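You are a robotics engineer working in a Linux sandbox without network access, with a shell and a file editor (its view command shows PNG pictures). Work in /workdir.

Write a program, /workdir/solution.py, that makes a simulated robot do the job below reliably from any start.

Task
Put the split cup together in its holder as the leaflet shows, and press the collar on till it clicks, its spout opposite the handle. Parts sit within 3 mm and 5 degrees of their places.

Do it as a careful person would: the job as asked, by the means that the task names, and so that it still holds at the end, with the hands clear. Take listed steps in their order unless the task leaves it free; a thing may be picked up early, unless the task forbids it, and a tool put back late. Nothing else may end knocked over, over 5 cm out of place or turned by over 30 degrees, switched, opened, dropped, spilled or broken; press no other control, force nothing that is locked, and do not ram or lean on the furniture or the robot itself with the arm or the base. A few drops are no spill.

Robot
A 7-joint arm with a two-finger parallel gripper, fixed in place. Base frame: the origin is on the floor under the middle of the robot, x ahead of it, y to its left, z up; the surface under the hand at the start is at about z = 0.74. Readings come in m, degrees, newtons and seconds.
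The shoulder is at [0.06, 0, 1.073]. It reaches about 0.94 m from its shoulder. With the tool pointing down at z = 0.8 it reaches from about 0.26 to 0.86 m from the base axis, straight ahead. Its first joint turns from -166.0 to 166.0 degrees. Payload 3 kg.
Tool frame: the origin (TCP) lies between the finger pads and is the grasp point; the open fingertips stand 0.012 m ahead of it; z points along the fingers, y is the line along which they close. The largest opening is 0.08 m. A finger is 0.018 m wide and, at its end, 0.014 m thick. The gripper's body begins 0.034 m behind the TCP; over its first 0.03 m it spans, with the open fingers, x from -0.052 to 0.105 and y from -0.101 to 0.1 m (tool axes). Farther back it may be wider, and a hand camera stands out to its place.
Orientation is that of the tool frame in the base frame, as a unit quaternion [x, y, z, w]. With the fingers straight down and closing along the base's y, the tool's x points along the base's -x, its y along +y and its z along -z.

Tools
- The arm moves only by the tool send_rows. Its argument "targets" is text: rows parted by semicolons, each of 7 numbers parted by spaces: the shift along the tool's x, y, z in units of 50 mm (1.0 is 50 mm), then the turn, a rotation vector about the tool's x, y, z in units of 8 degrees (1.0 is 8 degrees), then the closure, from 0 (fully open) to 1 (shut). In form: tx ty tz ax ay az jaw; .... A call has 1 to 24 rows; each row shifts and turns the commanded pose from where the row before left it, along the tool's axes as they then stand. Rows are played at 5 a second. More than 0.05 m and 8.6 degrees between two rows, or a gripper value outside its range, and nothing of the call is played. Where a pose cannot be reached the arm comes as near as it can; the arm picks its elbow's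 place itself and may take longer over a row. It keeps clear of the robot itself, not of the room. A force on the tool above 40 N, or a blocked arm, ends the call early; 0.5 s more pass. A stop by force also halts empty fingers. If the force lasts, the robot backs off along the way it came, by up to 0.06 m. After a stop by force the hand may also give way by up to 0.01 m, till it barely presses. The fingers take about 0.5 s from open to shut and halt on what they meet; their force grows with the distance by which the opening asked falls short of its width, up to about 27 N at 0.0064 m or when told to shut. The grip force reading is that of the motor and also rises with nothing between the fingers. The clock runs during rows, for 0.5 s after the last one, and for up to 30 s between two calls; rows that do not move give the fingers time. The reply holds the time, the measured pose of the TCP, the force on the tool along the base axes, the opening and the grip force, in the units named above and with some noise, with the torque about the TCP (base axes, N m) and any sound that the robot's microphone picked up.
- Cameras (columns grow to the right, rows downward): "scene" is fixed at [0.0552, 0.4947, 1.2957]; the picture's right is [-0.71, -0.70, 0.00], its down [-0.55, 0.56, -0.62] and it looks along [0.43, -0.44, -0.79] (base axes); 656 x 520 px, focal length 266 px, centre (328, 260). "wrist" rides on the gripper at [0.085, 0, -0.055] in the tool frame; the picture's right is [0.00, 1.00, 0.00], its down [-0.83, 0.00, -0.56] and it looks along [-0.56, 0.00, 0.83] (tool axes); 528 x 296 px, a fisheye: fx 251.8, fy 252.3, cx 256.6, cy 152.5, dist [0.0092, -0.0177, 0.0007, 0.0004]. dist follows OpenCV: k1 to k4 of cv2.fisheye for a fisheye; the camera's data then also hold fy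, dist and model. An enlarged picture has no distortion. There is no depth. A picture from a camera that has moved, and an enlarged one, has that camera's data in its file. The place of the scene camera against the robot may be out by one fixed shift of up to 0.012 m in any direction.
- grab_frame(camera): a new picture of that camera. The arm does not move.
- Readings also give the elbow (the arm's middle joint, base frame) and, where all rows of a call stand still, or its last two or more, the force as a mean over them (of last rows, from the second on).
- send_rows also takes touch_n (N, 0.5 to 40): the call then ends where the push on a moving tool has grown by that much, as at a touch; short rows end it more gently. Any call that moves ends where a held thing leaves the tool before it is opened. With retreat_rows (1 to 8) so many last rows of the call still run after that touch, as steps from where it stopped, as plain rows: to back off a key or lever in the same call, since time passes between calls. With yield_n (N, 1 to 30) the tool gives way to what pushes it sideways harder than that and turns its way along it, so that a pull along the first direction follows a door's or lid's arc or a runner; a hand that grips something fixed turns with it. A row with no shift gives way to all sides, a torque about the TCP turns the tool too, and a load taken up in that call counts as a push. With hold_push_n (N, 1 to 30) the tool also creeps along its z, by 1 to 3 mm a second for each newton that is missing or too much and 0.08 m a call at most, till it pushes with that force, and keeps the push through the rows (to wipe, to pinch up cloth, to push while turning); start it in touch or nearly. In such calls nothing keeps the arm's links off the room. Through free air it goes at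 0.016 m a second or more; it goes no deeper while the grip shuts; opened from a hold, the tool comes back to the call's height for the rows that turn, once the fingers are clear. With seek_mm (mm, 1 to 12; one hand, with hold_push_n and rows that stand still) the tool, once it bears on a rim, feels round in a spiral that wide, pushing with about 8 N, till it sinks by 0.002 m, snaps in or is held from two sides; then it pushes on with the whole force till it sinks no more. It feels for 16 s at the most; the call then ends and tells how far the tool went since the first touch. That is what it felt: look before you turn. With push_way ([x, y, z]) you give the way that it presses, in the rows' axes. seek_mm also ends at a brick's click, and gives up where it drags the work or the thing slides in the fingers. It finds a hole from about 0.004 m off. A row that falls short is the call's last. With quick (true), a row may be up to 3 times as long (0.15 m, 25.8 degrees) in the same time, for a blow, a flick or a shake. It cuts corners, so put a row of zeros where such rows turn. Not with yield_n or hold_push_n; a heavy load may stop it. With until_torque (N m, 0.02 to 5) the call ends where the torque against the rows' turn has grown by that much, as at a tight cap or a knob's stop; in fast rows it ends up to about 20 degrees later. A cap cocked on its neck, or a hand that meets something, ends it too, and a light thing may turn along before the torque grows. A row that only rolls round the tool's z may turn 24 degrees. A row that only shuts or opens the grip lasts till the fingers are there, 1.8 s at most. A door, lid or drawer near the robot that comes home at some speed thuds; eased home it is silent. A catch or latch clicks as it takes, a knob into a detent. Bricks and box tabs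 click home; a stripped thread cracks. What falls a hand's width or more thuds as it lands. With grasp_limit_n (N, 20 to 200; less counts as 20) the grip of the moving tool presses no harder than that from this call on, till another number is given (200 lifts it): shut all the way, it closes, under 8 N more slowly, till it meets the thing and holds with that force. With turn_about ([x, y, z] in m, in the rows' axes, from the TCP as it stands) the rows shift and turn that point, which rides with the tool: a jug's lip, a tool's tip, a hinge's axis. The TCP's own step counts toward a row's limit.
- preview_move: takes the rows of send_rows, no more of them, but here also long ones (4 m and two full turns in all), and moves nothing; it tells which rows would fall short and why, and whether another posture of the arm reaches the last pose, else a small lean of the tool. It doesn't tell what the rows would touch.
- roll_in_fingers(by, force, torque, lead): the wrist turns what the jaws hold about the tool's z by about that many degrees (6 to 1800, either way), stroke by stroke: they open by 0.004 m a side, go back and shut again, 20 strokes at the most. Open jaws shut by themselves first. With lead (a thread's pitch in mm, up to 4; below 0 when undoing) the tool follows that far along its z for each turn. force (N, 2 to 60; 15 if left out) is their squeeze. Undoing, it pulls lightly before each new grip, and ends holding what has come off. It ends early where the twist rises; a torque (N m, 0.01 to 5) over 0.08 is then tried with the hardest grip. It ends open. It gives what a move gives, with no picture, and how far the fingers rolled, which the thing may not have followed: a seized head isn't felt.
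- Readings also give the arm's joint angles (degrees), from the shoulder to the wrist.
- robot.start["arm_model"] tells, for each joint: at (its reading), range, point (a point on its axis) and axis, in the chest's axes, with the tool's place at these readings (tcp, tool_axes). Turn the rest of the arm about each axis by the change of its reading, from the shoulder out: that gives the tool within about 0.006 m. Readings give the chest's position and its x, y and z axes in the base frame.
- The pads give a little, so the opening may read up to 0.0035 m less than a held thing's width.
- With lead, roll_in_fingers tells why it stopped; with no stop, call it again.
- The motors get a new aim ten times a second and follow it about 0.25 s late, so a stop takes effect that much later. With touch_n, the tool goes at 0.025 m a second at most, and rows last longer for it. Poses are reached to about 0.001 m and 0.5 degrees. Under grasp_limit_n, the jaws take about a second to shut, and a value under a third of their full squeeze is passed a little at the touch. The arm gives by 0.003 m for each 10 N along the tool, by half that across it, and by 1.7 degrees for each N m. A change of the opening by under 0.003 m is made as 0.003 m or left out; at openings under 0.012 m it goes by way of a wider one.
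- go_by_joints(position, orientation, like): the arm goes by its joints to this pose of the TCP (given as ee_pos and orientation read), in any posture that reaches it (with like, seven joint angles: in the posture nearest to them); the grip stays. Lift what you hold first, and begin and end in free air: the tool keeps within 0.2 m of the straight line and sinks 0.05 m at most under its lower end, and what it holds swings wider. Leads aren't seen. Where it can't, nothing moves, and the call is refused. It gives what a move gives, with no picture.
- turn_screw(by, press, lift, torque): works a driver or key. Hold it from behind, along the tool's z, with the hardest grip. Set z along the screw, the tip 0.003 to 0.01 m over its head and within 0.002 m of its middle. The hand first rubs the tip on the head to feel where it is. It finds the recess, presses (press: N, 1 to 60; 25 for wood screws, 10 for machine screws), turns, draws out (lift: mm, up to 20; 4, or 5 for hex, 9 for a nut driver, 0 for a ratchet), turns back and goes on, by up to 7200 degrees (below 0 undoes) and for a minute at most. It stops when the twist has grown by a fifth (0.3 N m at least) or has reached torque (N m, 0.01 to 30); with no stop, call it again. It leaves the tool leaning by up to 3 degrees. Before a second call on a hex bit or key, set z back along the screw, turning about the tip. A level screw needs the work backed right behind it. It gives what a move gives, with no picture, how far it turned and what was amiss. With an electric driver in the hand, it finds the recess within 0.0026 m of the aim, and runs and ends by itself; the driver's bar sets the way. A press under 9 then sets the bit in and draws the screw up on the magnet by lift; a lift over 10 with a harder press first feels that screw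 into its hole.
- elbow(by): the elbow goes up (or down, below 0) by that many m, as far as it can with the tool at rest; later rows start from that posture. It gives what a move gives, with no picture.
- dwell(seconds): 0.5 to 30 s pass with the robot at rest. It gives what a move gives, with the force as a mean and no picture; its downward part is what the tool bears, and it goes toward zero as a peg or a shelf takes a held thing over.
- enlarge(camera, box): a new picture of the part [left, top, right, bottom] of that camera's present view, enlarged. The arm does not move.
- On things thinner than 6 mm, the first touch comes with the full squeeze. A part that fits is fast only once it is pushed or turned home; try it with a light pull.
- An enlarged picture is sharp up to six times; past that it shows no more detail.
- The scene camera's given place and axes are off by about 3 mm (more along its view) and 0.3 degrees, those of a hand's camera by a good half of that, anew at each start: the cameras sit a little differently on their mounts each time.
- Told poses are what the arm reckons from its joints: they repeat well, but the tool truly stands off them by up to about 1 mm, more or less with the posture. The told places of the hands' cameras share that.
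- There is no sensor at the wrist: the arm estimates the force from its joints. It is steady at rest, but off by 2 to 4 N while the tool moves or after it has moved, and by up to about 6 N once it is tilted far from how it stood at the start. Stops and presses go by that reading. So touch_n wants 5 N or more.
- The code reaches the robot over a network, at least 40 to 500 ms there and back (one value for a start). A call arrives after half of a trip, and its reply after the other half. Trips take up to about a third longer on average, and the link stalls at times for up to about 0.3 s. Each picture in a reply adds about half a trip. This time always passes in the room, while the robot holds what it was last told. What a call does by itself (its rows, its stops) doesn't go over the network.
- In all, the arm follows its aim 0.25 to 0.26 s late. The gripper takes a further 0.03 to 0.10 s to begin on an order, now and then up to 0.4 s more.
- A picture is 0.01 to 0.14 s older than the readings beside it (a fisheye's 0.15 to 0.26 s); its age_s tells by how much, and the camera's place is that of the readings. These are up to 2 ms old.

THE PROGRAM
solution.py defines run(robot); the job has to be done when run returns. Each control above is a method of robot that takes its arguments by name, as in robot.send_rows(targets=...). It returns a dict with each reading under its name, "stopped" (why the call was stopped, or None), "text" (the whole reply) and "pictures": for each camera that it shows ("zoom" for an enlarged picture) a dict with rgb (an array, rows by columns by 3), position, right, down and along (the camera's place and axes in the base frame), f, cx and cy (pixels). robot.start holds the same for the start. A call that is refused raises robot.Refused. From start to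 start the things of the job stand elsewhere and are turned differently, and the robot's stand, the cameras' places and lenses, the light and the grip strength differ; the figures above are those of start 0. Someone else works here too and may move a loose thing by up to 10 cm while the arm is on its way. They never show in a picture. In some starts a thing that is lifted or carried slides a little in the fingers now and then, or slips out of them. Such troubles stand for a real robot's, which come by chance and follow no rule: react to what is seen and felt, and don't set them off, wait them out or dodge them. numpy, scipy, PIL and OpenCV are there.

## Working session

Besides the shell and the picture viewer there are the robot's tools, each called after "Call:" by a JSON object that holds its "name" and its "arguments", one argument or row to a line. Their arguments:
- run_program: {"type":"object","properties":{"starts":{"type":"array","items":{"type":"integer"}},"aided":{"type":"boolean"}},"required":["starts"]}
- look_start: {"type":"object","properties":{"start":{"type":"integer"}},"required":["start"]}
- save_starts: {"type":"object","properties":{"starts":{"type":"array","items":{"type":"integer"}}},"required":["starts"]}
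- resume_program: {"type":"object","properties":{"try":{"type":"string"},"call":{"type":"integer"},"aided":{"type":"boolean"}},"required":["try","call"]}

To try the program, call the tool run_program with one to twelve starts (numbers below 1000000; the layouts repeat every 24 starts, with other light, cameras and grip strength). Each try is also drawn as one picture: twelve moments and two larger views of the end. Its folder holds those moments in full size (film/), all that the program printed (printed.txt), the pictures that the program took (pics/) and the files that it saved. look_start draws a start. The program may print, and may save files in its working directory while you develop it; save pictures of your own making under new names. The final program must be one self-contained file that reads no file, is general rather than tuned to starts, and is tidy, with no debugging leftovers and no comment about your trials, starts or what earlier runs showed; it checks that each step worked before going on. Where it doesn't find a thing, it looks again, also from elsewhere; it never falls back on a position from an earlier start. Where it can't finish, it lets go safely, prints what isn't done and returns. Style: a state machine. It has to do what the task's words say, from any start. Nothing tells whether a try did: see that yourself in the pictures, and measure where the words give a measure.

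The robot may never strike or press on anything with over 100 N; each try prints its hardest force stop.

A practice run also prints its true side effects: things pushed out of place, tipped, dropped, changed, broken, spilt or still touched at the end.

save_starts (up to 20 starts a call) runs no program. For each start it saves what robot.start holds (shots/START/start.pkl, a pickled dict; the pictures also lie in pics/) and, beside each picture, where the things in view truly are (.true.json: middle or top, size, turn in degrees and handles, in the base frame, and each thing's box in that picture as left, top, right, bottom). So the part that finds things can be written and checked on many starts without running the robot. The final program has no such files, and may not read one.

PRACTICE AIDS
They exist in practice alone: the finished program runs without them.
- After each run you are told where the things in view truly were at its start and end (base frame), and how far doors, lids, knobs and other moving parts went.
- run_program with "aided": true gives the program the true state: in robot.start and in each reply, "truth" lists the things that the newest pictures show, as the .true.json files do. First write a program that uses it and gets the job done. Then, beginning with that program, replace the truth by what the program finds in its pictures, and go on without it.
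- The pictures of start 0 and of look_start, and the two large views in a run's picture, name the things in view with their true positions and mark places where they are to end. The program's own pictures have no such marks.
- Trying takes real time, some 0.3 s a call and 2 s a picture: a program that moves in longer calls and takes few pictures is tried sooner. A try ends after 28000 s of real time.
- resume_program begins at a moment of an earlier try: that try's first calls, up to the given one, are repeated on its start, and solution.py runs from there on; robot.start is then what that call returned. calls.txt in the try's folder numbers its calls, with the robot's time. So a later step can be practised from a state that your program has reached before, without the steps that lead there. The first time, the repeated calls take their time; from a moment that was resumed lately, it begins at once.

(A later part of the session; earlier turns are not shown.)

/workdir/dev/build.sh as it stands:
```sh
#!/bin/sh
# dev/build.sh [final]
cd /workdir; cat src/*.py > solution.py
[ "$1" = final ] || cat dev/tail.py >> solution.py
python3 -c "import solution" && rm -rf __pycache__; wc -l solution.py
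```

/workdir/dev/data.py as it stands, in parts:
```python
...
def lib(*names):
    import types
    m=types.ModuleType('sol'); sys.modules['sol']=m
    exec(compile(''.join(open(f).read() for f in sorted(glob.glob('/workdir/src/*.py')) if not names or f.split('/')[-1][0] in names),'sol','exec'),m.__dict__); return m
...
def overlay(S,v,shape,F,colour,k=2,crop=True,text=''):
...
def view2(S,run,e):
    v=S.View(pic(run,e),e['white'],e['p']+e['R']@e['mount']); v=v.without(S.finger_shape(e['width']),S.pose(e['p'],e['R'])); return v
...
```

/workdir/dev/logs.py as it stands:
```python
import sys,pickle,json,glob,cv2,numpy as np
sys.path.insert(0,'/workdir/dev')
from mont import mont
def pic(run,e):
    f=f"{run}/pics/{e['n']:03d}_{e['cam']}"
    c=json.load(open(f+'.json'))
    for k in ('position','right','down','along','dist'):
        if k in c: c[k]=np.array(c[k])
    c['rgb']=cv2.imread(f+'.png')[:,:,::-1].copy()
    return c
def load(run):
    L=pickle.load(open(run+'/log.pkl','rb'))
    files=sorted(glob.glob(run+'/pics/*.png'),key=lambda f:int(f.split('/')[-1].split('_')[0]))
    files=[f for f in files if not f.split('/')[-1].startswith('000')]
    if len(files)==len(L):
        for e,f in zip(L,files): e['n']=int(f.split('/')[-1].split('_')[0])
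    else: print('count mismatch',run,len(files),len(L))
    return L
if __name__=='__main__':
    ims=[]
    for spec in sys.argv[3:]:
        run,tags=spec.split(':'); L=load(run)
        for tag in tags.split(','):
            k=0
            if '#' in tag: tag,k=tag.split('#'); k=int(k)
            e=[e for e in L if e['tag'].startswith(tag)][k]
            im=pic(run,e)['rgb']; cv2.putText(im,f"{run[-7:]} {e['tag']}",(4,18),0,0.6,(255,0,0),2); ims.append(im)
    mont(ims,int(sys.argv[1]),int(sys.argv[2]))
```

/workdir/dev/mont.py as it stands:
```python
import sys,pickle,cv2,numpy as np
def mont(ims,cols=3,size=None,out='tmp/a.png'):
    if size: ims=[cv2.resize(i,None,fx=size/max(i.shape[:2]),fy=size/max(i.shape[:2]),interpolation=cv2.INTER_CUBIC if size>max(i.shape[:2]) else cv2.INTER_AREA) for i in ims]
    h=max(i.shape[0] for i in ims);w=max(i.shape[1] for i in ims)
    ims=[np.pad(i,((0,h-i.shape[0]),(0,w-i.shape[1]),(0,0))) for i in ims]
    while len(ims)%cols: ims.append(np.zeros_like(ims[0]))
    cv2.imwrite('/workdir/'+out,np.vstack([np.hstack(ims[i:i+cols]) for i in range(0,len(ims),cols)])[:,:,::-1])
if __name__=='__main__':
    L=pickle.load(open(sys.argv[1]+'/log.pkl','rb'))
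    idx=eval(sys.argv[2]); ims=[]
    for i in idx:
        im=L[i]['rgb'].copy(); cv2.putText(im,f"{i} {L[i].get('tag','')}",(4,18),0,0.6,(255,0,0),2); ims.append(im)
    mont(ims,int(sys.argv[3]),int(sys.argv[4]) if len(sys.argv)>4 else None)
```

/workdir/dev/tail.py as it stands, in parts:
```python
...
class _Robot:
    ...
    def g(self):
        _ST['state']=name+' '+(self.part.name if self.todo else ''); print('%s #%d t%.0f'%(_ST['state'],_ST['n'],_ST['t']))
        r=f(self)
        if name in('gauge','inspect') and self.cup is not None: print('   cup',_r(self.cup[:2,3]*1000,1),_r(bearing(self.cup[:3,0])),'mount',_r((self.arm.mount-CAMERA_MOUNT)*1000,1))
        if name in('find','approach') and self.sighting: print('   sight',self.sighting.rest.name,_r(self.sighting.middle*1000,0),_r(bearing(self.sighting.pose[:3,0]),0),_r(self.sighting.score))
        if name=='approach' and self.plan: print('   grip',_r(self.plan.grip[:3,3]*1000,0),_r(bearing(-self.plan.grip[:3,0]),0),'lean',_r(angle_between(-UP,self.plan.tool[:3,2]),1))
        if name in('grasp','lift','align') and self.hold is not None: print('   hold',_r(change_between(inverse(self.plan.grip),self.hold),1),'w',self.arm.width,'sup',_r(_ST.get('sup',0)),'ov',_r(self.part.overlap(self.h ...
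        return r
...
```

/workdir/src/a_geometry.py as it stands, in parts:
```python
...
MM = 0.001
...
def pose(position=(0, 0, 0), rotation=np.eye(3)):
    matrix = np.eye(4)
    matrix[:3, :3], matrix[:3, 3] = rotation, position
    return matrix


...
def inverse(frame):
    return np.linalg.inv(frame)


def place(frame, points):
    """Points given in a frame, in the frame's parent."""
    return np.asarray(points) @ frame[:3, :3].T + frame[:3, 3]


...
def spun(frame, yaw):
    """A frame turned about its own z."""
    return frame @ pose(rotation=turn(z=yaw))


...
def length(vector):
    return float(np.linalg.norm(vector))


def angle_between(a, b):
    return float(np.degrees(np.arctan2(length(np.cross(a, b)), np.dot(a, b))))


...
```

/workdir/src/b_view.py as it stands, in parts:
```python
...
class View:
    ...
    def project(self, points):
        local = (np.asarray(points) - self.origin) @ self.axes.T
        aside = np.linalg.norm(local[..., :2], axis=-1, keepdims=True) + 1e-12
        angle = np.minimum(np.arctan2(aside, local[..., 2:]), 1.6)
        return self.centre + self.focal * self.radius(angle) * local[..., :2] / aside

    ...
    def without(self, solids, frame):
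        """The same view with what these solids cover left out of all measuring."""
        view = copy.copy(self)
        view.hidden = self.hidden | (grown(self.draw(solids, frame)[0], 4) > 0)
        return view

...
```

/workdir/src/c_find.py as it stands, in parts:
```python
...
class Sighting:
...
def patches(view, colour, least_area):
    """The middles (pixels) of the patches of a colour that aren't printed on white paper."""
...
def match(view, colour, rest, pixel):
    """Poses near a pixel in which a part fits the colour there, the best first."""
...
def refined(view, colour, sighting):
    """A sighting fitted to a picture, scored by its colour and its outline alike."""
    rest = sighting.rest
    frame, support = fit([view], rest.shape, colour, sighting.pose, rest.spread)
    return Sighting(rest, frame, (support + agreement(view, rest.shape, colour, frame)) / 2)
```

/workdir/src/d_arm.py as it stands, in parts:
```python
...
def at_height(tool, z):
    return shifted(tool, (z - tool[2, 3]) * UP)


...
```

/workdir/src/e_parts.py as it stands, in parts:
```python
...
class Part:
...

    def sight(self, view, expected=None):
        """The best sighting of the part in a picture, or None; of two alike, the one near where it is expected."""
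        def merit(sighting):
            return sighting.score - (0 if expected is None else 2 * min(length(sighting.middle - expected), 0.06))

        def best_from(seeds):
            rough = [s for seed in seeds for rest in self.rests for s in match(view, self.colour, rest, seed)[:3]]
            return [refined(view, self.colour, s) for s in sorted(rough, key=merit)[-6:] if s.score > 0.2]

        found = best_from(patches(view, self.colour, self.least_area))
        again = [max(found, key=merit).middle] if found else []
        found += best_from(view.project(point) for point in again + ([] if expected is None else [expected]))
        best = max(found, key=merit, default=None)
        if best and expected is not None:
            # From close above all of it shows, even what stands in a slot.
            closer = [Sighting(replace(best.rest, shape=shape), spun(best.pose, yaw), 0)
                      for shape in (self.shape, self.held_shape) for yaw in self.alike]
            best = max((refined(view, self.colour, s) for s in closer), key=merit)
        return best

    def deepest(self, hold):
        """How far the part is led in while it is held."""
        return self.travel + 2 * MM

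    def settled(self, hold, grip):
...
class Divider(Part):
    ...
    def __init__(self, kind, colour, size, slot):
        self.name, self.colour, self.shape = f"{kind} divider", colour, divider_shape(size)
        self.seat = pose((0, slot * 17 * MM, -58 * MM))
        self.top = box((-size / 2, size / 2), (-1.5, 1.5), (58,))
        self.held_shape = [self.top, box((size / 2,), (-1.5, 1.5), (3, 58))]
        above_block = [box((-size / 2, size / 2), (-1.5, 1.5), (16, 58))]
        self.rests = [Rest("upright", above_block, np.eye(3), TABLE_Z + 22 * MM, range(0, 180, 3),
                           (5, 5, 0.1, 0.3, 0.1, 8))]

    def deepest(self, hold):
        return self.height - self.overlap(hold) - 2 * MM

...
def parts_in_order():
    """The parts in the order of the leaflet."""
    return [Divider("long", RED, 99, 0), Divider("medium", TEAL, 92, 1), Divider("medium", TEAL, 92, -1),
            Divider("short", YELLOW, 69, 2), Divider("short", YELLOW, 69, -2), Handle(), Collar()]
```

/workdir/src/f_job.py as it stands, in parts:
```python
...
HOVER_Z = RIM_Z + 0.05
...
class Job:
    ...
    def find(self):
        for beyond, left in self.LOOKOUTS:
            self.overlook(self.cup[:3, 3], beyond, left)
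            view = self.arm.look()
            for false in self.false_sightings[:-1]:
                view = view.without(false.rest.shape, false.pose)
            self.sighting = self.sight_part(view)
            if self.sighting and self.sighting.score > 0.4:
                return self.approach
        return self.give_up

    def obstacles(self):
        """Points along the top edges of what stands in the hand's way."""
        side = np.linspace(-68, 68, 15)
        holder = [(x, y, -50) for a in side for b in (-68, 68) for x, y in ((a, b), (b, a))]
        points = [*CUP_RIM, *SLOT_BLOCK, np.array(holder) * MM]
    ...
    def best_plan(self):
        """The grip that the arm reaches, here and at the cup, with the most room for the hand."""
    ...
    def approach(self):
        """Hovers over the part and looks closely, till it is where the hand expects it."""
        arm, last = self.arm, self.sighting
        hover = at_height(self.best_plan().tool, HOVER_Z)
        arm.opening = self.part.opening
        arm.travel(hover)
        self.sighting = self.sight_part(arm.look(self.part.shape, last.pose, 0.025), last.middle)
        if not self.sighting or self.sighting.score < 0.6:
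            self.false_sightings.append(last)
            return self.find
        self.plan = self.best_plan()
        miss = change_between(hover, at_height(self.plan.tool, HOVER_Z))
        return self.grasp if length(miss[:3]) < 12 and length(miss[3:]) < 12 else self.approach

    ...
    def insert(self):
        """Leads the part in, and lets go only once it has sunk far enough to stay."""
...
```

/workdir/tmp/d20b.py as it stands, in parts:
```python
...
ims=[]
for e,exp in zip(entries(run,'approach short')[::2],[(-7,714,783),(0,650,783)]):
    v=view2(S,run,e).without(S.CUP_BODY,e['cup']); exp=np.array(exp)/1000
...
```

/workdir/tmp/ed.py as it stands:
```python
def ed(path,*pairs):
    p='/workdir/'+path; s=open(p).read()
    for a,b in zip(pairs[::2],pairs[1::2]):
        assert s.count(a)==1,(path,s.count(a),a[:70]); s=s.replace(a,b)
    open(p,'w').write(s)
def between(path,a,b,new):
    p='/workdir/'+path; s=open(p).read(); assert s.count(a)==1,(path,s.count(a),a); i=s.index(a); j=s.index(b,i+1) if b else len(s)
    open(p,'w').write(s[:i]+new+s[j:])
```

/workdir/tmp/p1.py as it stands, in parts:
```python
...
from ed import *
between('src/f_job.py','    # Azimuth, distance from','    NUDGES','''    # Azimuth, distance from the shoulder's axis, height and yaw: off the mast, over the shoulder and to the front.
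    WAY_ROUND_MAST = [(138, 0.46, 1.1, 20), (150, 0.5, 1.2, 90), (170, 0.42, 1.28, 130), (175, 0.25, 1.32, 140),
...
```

View /workdir/tmp/a.png

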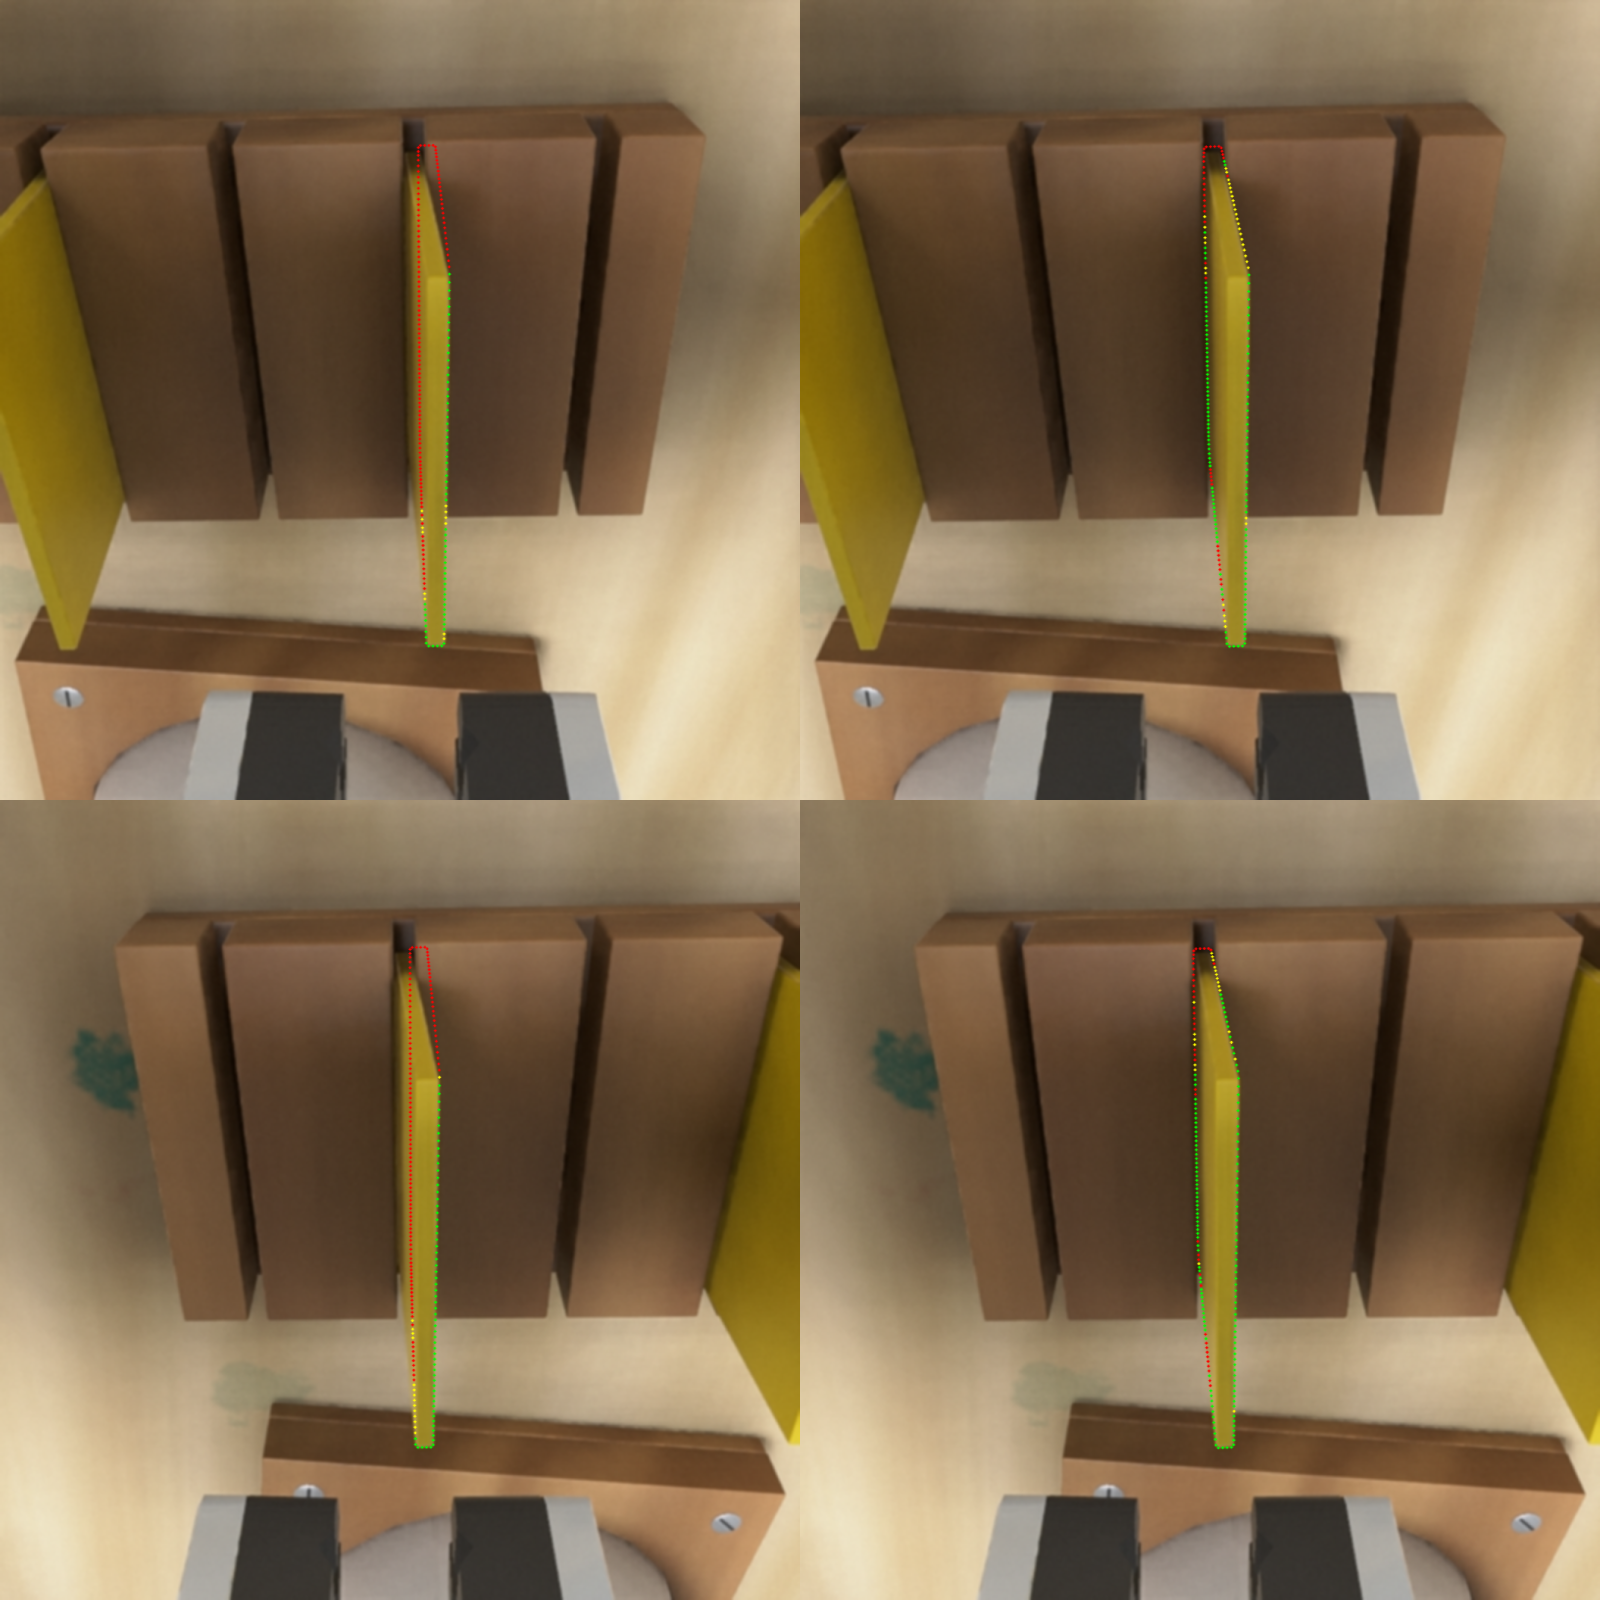

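```bash
cd /workdir; nproc; cat > tmp/lean.py <<'E'
import sys,re,os; sys.path.insert(0,'dev')
os.environ['OMP_NUM_THREADS']='1'; os.environ['OPENBLAS_NUM_THREADS']='1'
from data import *
from dataclasses import replace
from multiprocessing import Pool
S=lib(); cv2.setNumThreads(1)
def one(run):
    out=[]
    L=load(run); P={p.name:p for p in S.parts_in_order()}
    for i,e in enumerate(L[:-1]):
        if not(e['tag'].startswith('approach') and 'divider' in e['tag']): continue
        part=P[e['tag'][9:]]; r0=part.rests[0]
        v=view2(S,run,e).without(S.CUP_BODY,e['cup']); exp=np.r_[e['p'][:2],.783]
        ref=None
        nx=[x for x in L[i+1:i+3] if x['tag'].startswith('lift')]
        if nx and L[i+1]['tag'].startswith('grasp'): g=L[i+1]; ref=S.pose(g['p'],g['R'])@nx[0]['hold']
        row=[]
        for lean in (.3,1.5):
            part.rests=[replace(r0,spread=(5,5,.1,lean,.1,8))]
            s=part.sight(v,exp); part.rests=[r0]
            if s is None: row.append((0,np.zeros(3),0)); continue
            p=S.place(s.pose,(0,0,.04)); row.append((s.score,S.place(S.inverse(ref),p)*1000-(0,0,40) if ref is not None else np.full(3,np.nan),S.angle_between(S.UP,s.pose[:3,2])))
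        out.append((run[5:],e['n'],part.name,row))
    return out
runs=sorted(glob.glob('runs/02[456]_*')+glob.glob('runs/035_*'))
runs=[r for r in runs if os.path.exists(r+'/log.pkl')]
with Pool(8) as p: R=sum(p.map(one,runs),[])
for run,n,name,(a,b) in R:
    if min(a[0],b[0])<.7 or max(abs(a[1][0]),abs(b[1][0]))>3 or b[2]>1.5: print(run,n,name,'%.2f'%a[0],a[1][:2],'| %.2f'%b[0],b[1][:2],'lean %.1f'%b[2])
for k in (0,1): print(len(R),np.percentile([r[3][k][0] for r in R],[0,5,25,50]),np.nanstd([r[3][k][1] for r in R],0),np.nanmean([r[3][k][1] for r in R],0))
E
time python3 tmp/lean.py
```

```text
2
024_start25 23 long divider 0.69 [ 0.6  -0.02] | 0.73 [ 0.45 -0.14] lean 0.4
024_start41 23 long divider 0.69 [ 0.89 -0.44] | 0.72 [0.91 0.39] lean 2.8
024_start43 23 long divider 0.63 [nan nan] | 0.67 [nan nan] lean 0.6
024_start43 54 medium divider 0.83 [ 7.95 -0.69] | 0.77 [ 1.33 -0.05] lean 1.9
024_start47 110 short divider 0.64 [ 0.35 65.57] | 0.82 [-0.28  0.44] lean 2.5
025_start100 66 medium divider 0.78 [ 1.09 -0.78] | 0.85 [-0.05  0.19] lean 3.2
025_start100 98 medium divider 0.83 [ 0.83 -0.43] | 0.89 [0.26 0.62] lean 3.5
025_start100 129 short divider 0.64 [nan nan] | 0.64 [nan nan] lean 0.1
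025_start100 159 short divider 0.64 [0.53 1.13] | 0.72 [0.39 0.38] lean 2.2
025_start103 23 long divider 0.76 [ 0.89 -0.13] | 0.80 [0.91 0.49] lean 1.8
025_start103 80 medium divider 0.85 [0.95 0.13] | 0.86 [0.94 0.7 ] lean 2.0
025_start104 23 long divider 0.62 [-0.13  0.38] | 0.62 [-0.2  0.4] lean 0.2
025_start104 53 medium divider 0.78 [nan nan] | 0.79 [nan nan] lean 3.9
025_start104 57 medium divider 0.66 [nan nan] | 0.71 [nan nan] lean 4.5
025_start104 65 medium divider 0.70 [nan nan] | 0.59 [nan nan] lean 2.9
025_start104 71 medium divider 0.67 [0.72 1.05] | 0.75 [ 0.34 -0.41] lean 4.4
025_start104 101 medium divider 0.66 [ 1.25 -1.16] | 0.65 [-6.09 -0.5 ] lean 2.0
025_start104 128 short divider 0.52 [1.   1.01] | 0.83 [-0.36 -0.14] lean 4.0
025_start110 110 short divider 0.76 [1.16 0.2 ] | 0.80 [1.12 0.88] lean 2.0
025_start43 23 long divider 0.65 [nan nan] | 0.68 [nan nan] lean 0.6
025_start43 79 long divider 0.54 [-7.44  1.3 ] | 0.65 [0.9 1.3] lean 0.0
026_start117 24 long divider 0.66 [nan nan] | 0.66 [nan nan] lean 0.0
026_start120 23 long divider 0.70 [0.  0.2] | 0.72 [0.09 1.04] lean 2.4
026_start43 23 long divider 0.64 [nan nan] | 0.66 [nan nan] lean 0.6
035_start0 23 long divider 0.67 [ 0.74 -0.09] | 0.70 [0.76 0.48] lean 1.9
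035_start2 82 medium divider 0.86 [ 3.45 -0.06] | 0.77 [-5.51  0.42] lean 1.3
035_start20 115 short divider 0.55 [nan nan] | 0.83 [nan nan] lean 2.6
035_start20 121 short divider 0.55 [nan nan] | 0.80 [nan nan] lean 2.7
035_start20 127 short divider 0.56 [nan nan] | 0.81 [nan nan] lean 2.9
035_start20 133 short divider 0.48 [nan nan] | 0.80 [nan nan] lean 2.9
035_start7 23 long divider 0.69 [ 1.1 -0.3] | 0.76 [1.09 0.36] lean 2.4
250 [0.48 0.65 0.8  0.84] [0.94 4.29 0.17] [ 0.73  0.28 -0.01]
250 [0.59 0.72 0.81 0.84] [0.85 0.39 0.02] [ 0.62  0.03 -0.  ]
real	4m31.911s
user	8m57.157s
sys	0m0.624s
```

```bash
cd /workdir; sed -i 's/(5, 5, 0.1, 0.3, 0.1, 8)/(5, 5, 0.1, 1.5, 0.1, 8)/' src/e_parts.py; cat > tmp/lean2.py <<'E'
import sys,re,os; sys.path.insert(0,'dev')
from data import *
S=lib(); P={p.name:p for p in S.parts_in_order()}
ims=[]
for run,n in [('035_start2',82),('025_start104',101),('024_start43',54),('025_start104',65),('025_start104',23),('026_start117',24)]:
    run='runs/'+run; e=[e for e in load(run) if e['n']==n][0]; part=P[e['tag'][9:]]
    v=view2(S,run,e).without(S.CUP_BODY,e['cup']); s=part.sight(v,np.r_[e['p'][:2],.783])
    ims.append(overlay(S,v,s.rest.shape,s.pose,part.colour,2,False,'%.2f'%s.score))
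mont(ims,3,660)
E
python3 tmp/lean2.py
```

```text
(no output)
```

View /workdir/tmp/a.png

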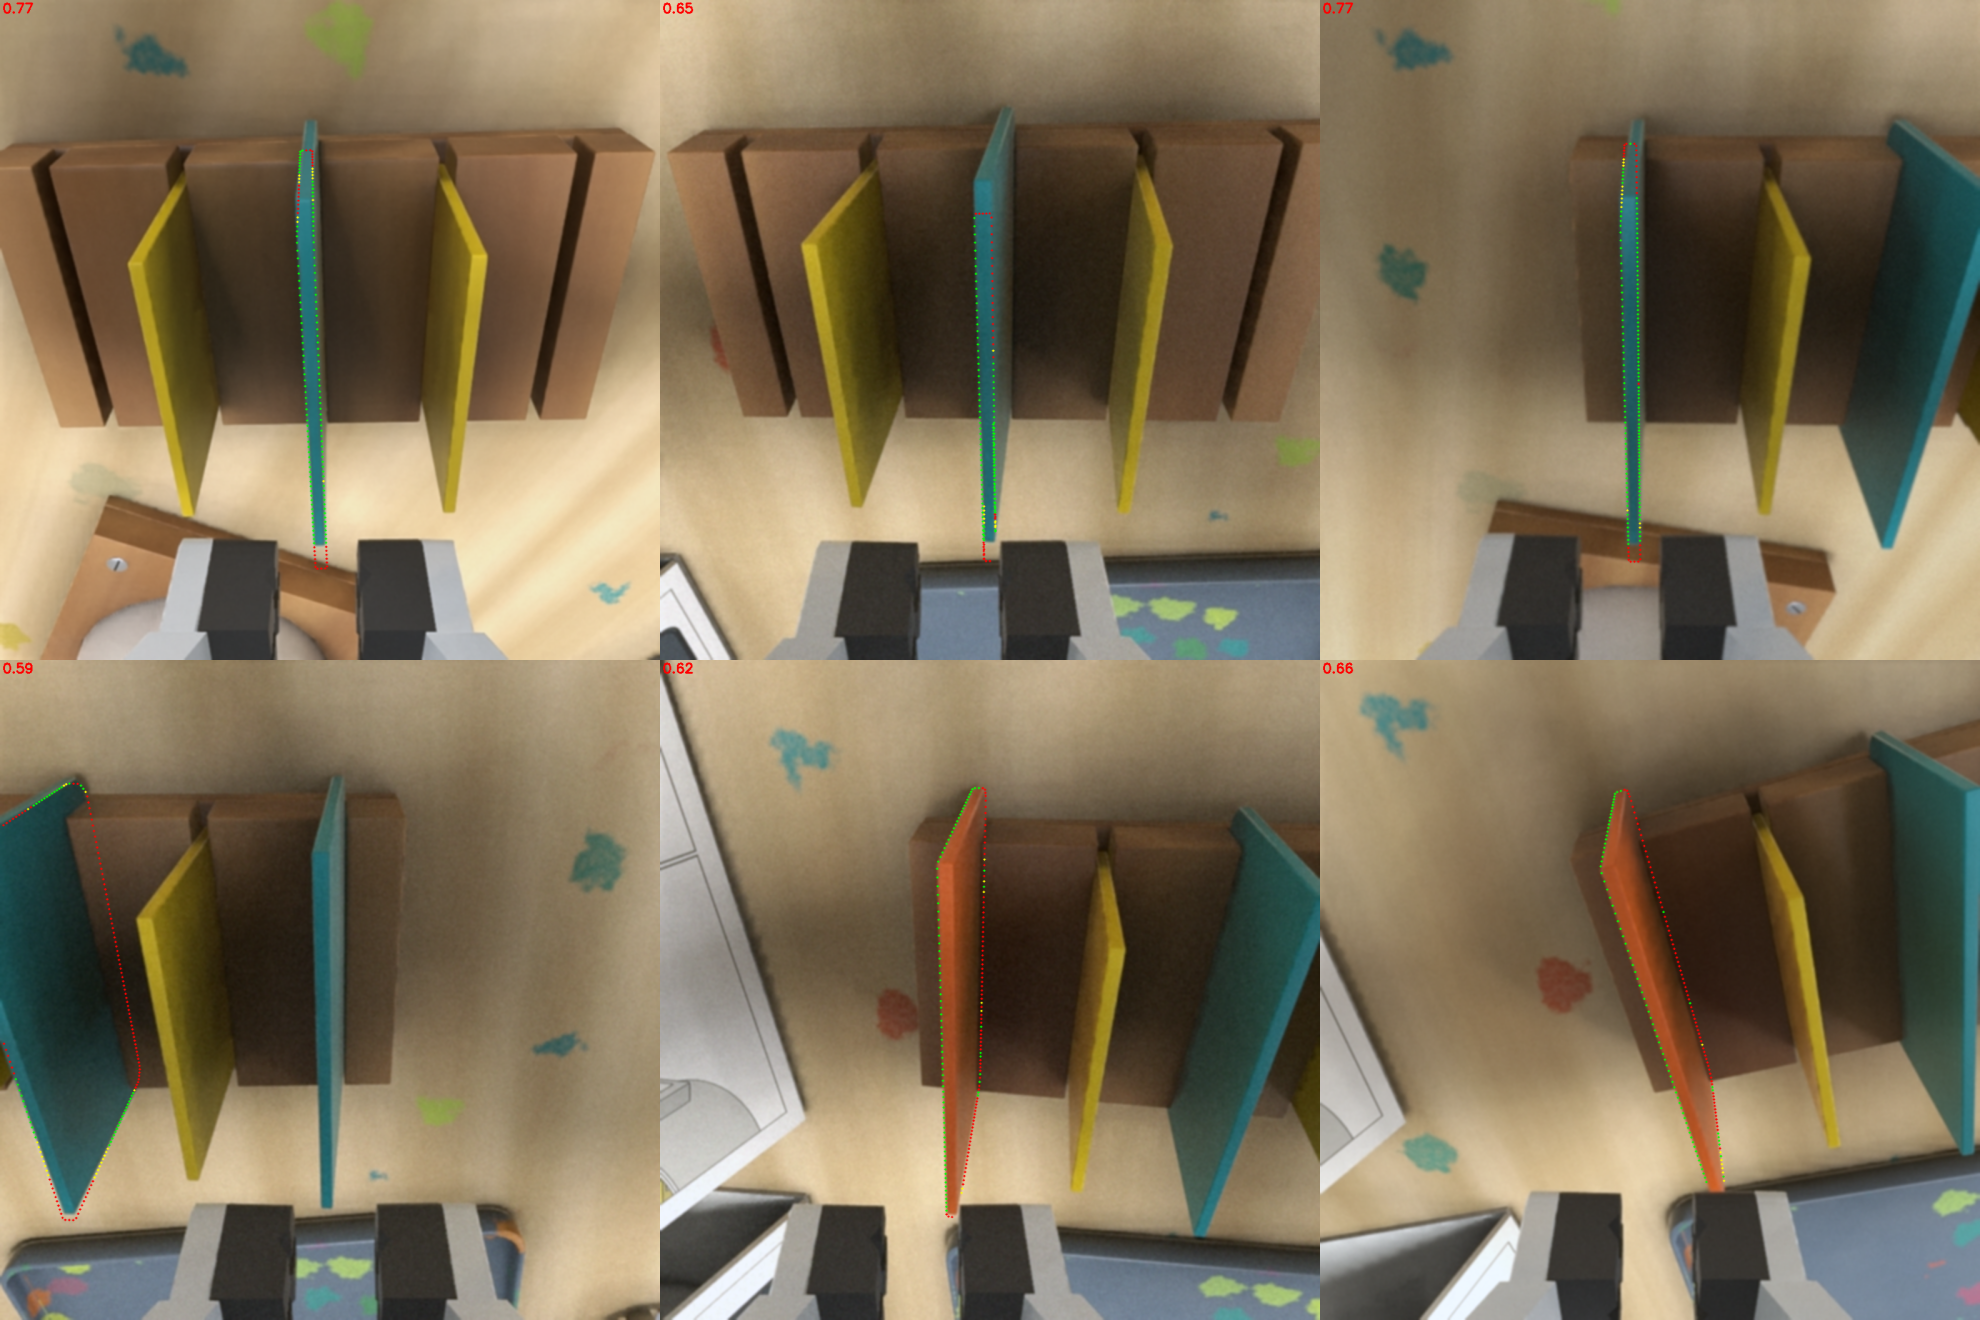

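```bash
cd /workdir; cat tmp/ed.py; python3 - <<'E'
import sys; sys.path.insert(0,'tmp')
from ed import *
ed('src/e_parts.py','''            return sighting.score - (0 if expected is None else 2 * min(length(sighting.middle - expected), 0.06))''',
'''            return sighting.score - (0 if expected is None else 4 * min(length(sighting.middle - expected), 0.05))''')
ed('src/e_parts.py','''            closer = [Sighting(replace(best.rest, shape=shape), spun(best.pose, yaw), 0)
                      for shape in (self.shape, self.held_shape) for yaw in self.alike]
            best = max((refined(view, self.colour, s) for s in closer), key=merit)''',
'''            closer = [Sighting(replace(best.rest, shape=shape), spun(best.pose, yaw) @ pose((x * MM, 0, 0)), 0)
                      for shape in (self.shape, self.held_shape) for yaw in self.alike for x in (0, -6, 6)]
            best = max((refined(view, self.colour, s) for s in closer), key=lambda sighting: sighting.score)''')
ed('src/f_job.py','''        hover = at_height(self.best_plan().tool, HOVER_Z)
        arm.opening''','''        self.plan = self.best_plan()
        hover = at_height(self.plan.tool, HOVER_Z)
        arm.opening''')
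ed('src/f_job.py','''self.sighting.score < 0.6:
            self.false_sightings.append(last)
''','''self.sighting.score < 0.55:
            self.false_sightings.append(last)
            self.failed_grips.append(self.plan.stand @ self.plan.grip)
''')
ed('src/f_job.py','''                return self.approach
        return self.give_up

    def obstacles''','''                return self.approach
        if self.false_sightings:
            self.false_sightings = []
            return self.find
        return self.give_up

    def obstacles''')
E
python3 tmp/lean2.py; dev/build.sh
```

```text
def ed(path,*pairs):
    p='/workdir/'+path; s=open(p).read()
    for a,b in zip(pairs[::2],pairs[1::2]):
        assert s.count(a)==1,(path,s.count(a),a[:70]); s=s.replace(a,b)
    open(p,'w').write(s)
def between(path,a,b,new):
    p='/workdir/'+path; s=open(p).read(); assert s.count(a)==1,(path,s.count(a),a); i=s.index(a); j=s.index(b,i+1) if b else len(s)
    open(p,'w').write(s[:i]+new+s[j:])
1222 solution.py
```

View /workdir/tmp/a.png

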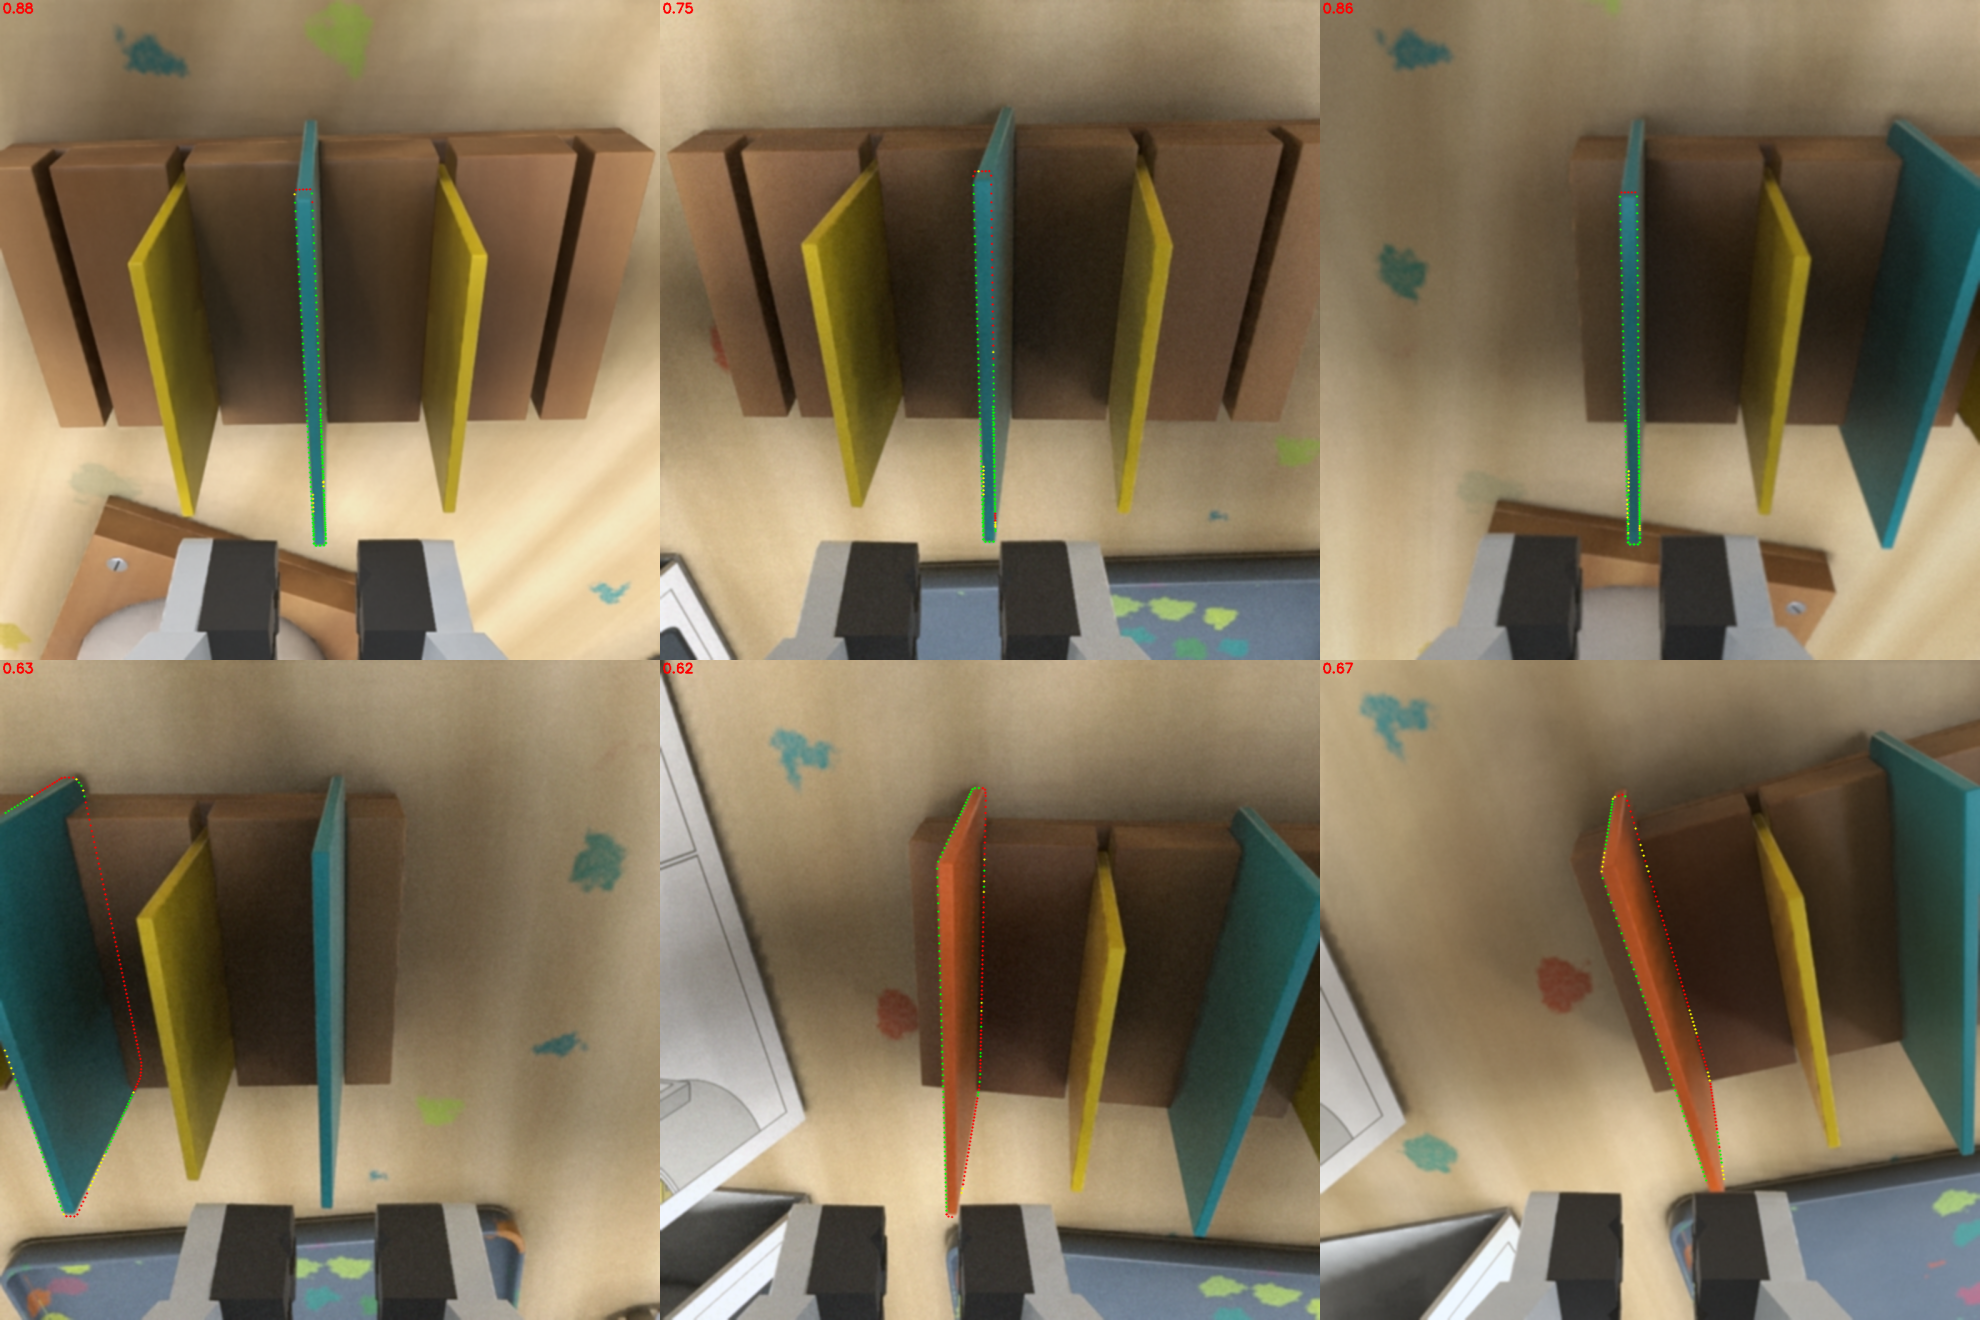

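```bash
cd /workdir; python3 - <<'E'
import sys; sys.path.insert(0,'tmp')
from ed import *
between('src/e_parts.py','    def sight(self, view, expected=None):','    def deepest(self, hold):\n        """How far','''    def sight(self, view, expected=None):
        """The best sighting of the part in a picture, or None; of two alike, the one near where it is expected."""
        def distance(sighting):
            return 0 if expected is None else length((sighting.middle - expected)[:2])

        def merit(sighting):
            return sighting.score - 4 * np.clip(distance(sighting), 0.015, 0.06)

        def best_from(seeds):
            rough = [s for seed in seeds for rest in self.rests for s in match(view, self.colour, rest, seed)[:3]]
            return [refined(view, self.colour, s) for s in sorted(rough, key=merit)[-6:] if s.score > 0.2]

        found = best_from(patches(view, self.colour, self.least_area))
        again = [max(found, key=merit).middle] if found else []
        found += best_from(view.project(point) for point in again + ([] if expected is None else [expected]))
        if found and expected is not None:
            # From close above all of it shows, even what stands in a slot.
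            closer = [Sighting(replace(rough.rest, shape=shape), spun(rough.pose, yaw) @ pose((x * MM, 0, 0)), 0)
                      for rough in (max(found, key=merit), min(found, key=distance))
                      for shape in (self.shape, self.held_shape) for yaw in self.alike for x in (0, -6, 6)]
            found = [refined(view, self.colour, sighting) for sighting in closer]
        return max(found, key=merit, default=None)

''')
E
time python3 tmp/lean2.py; dev/build.sh
```

```text
1225 solution.py
real	0m7.155s
user	0m7.303s
sys	0m0.076s
```

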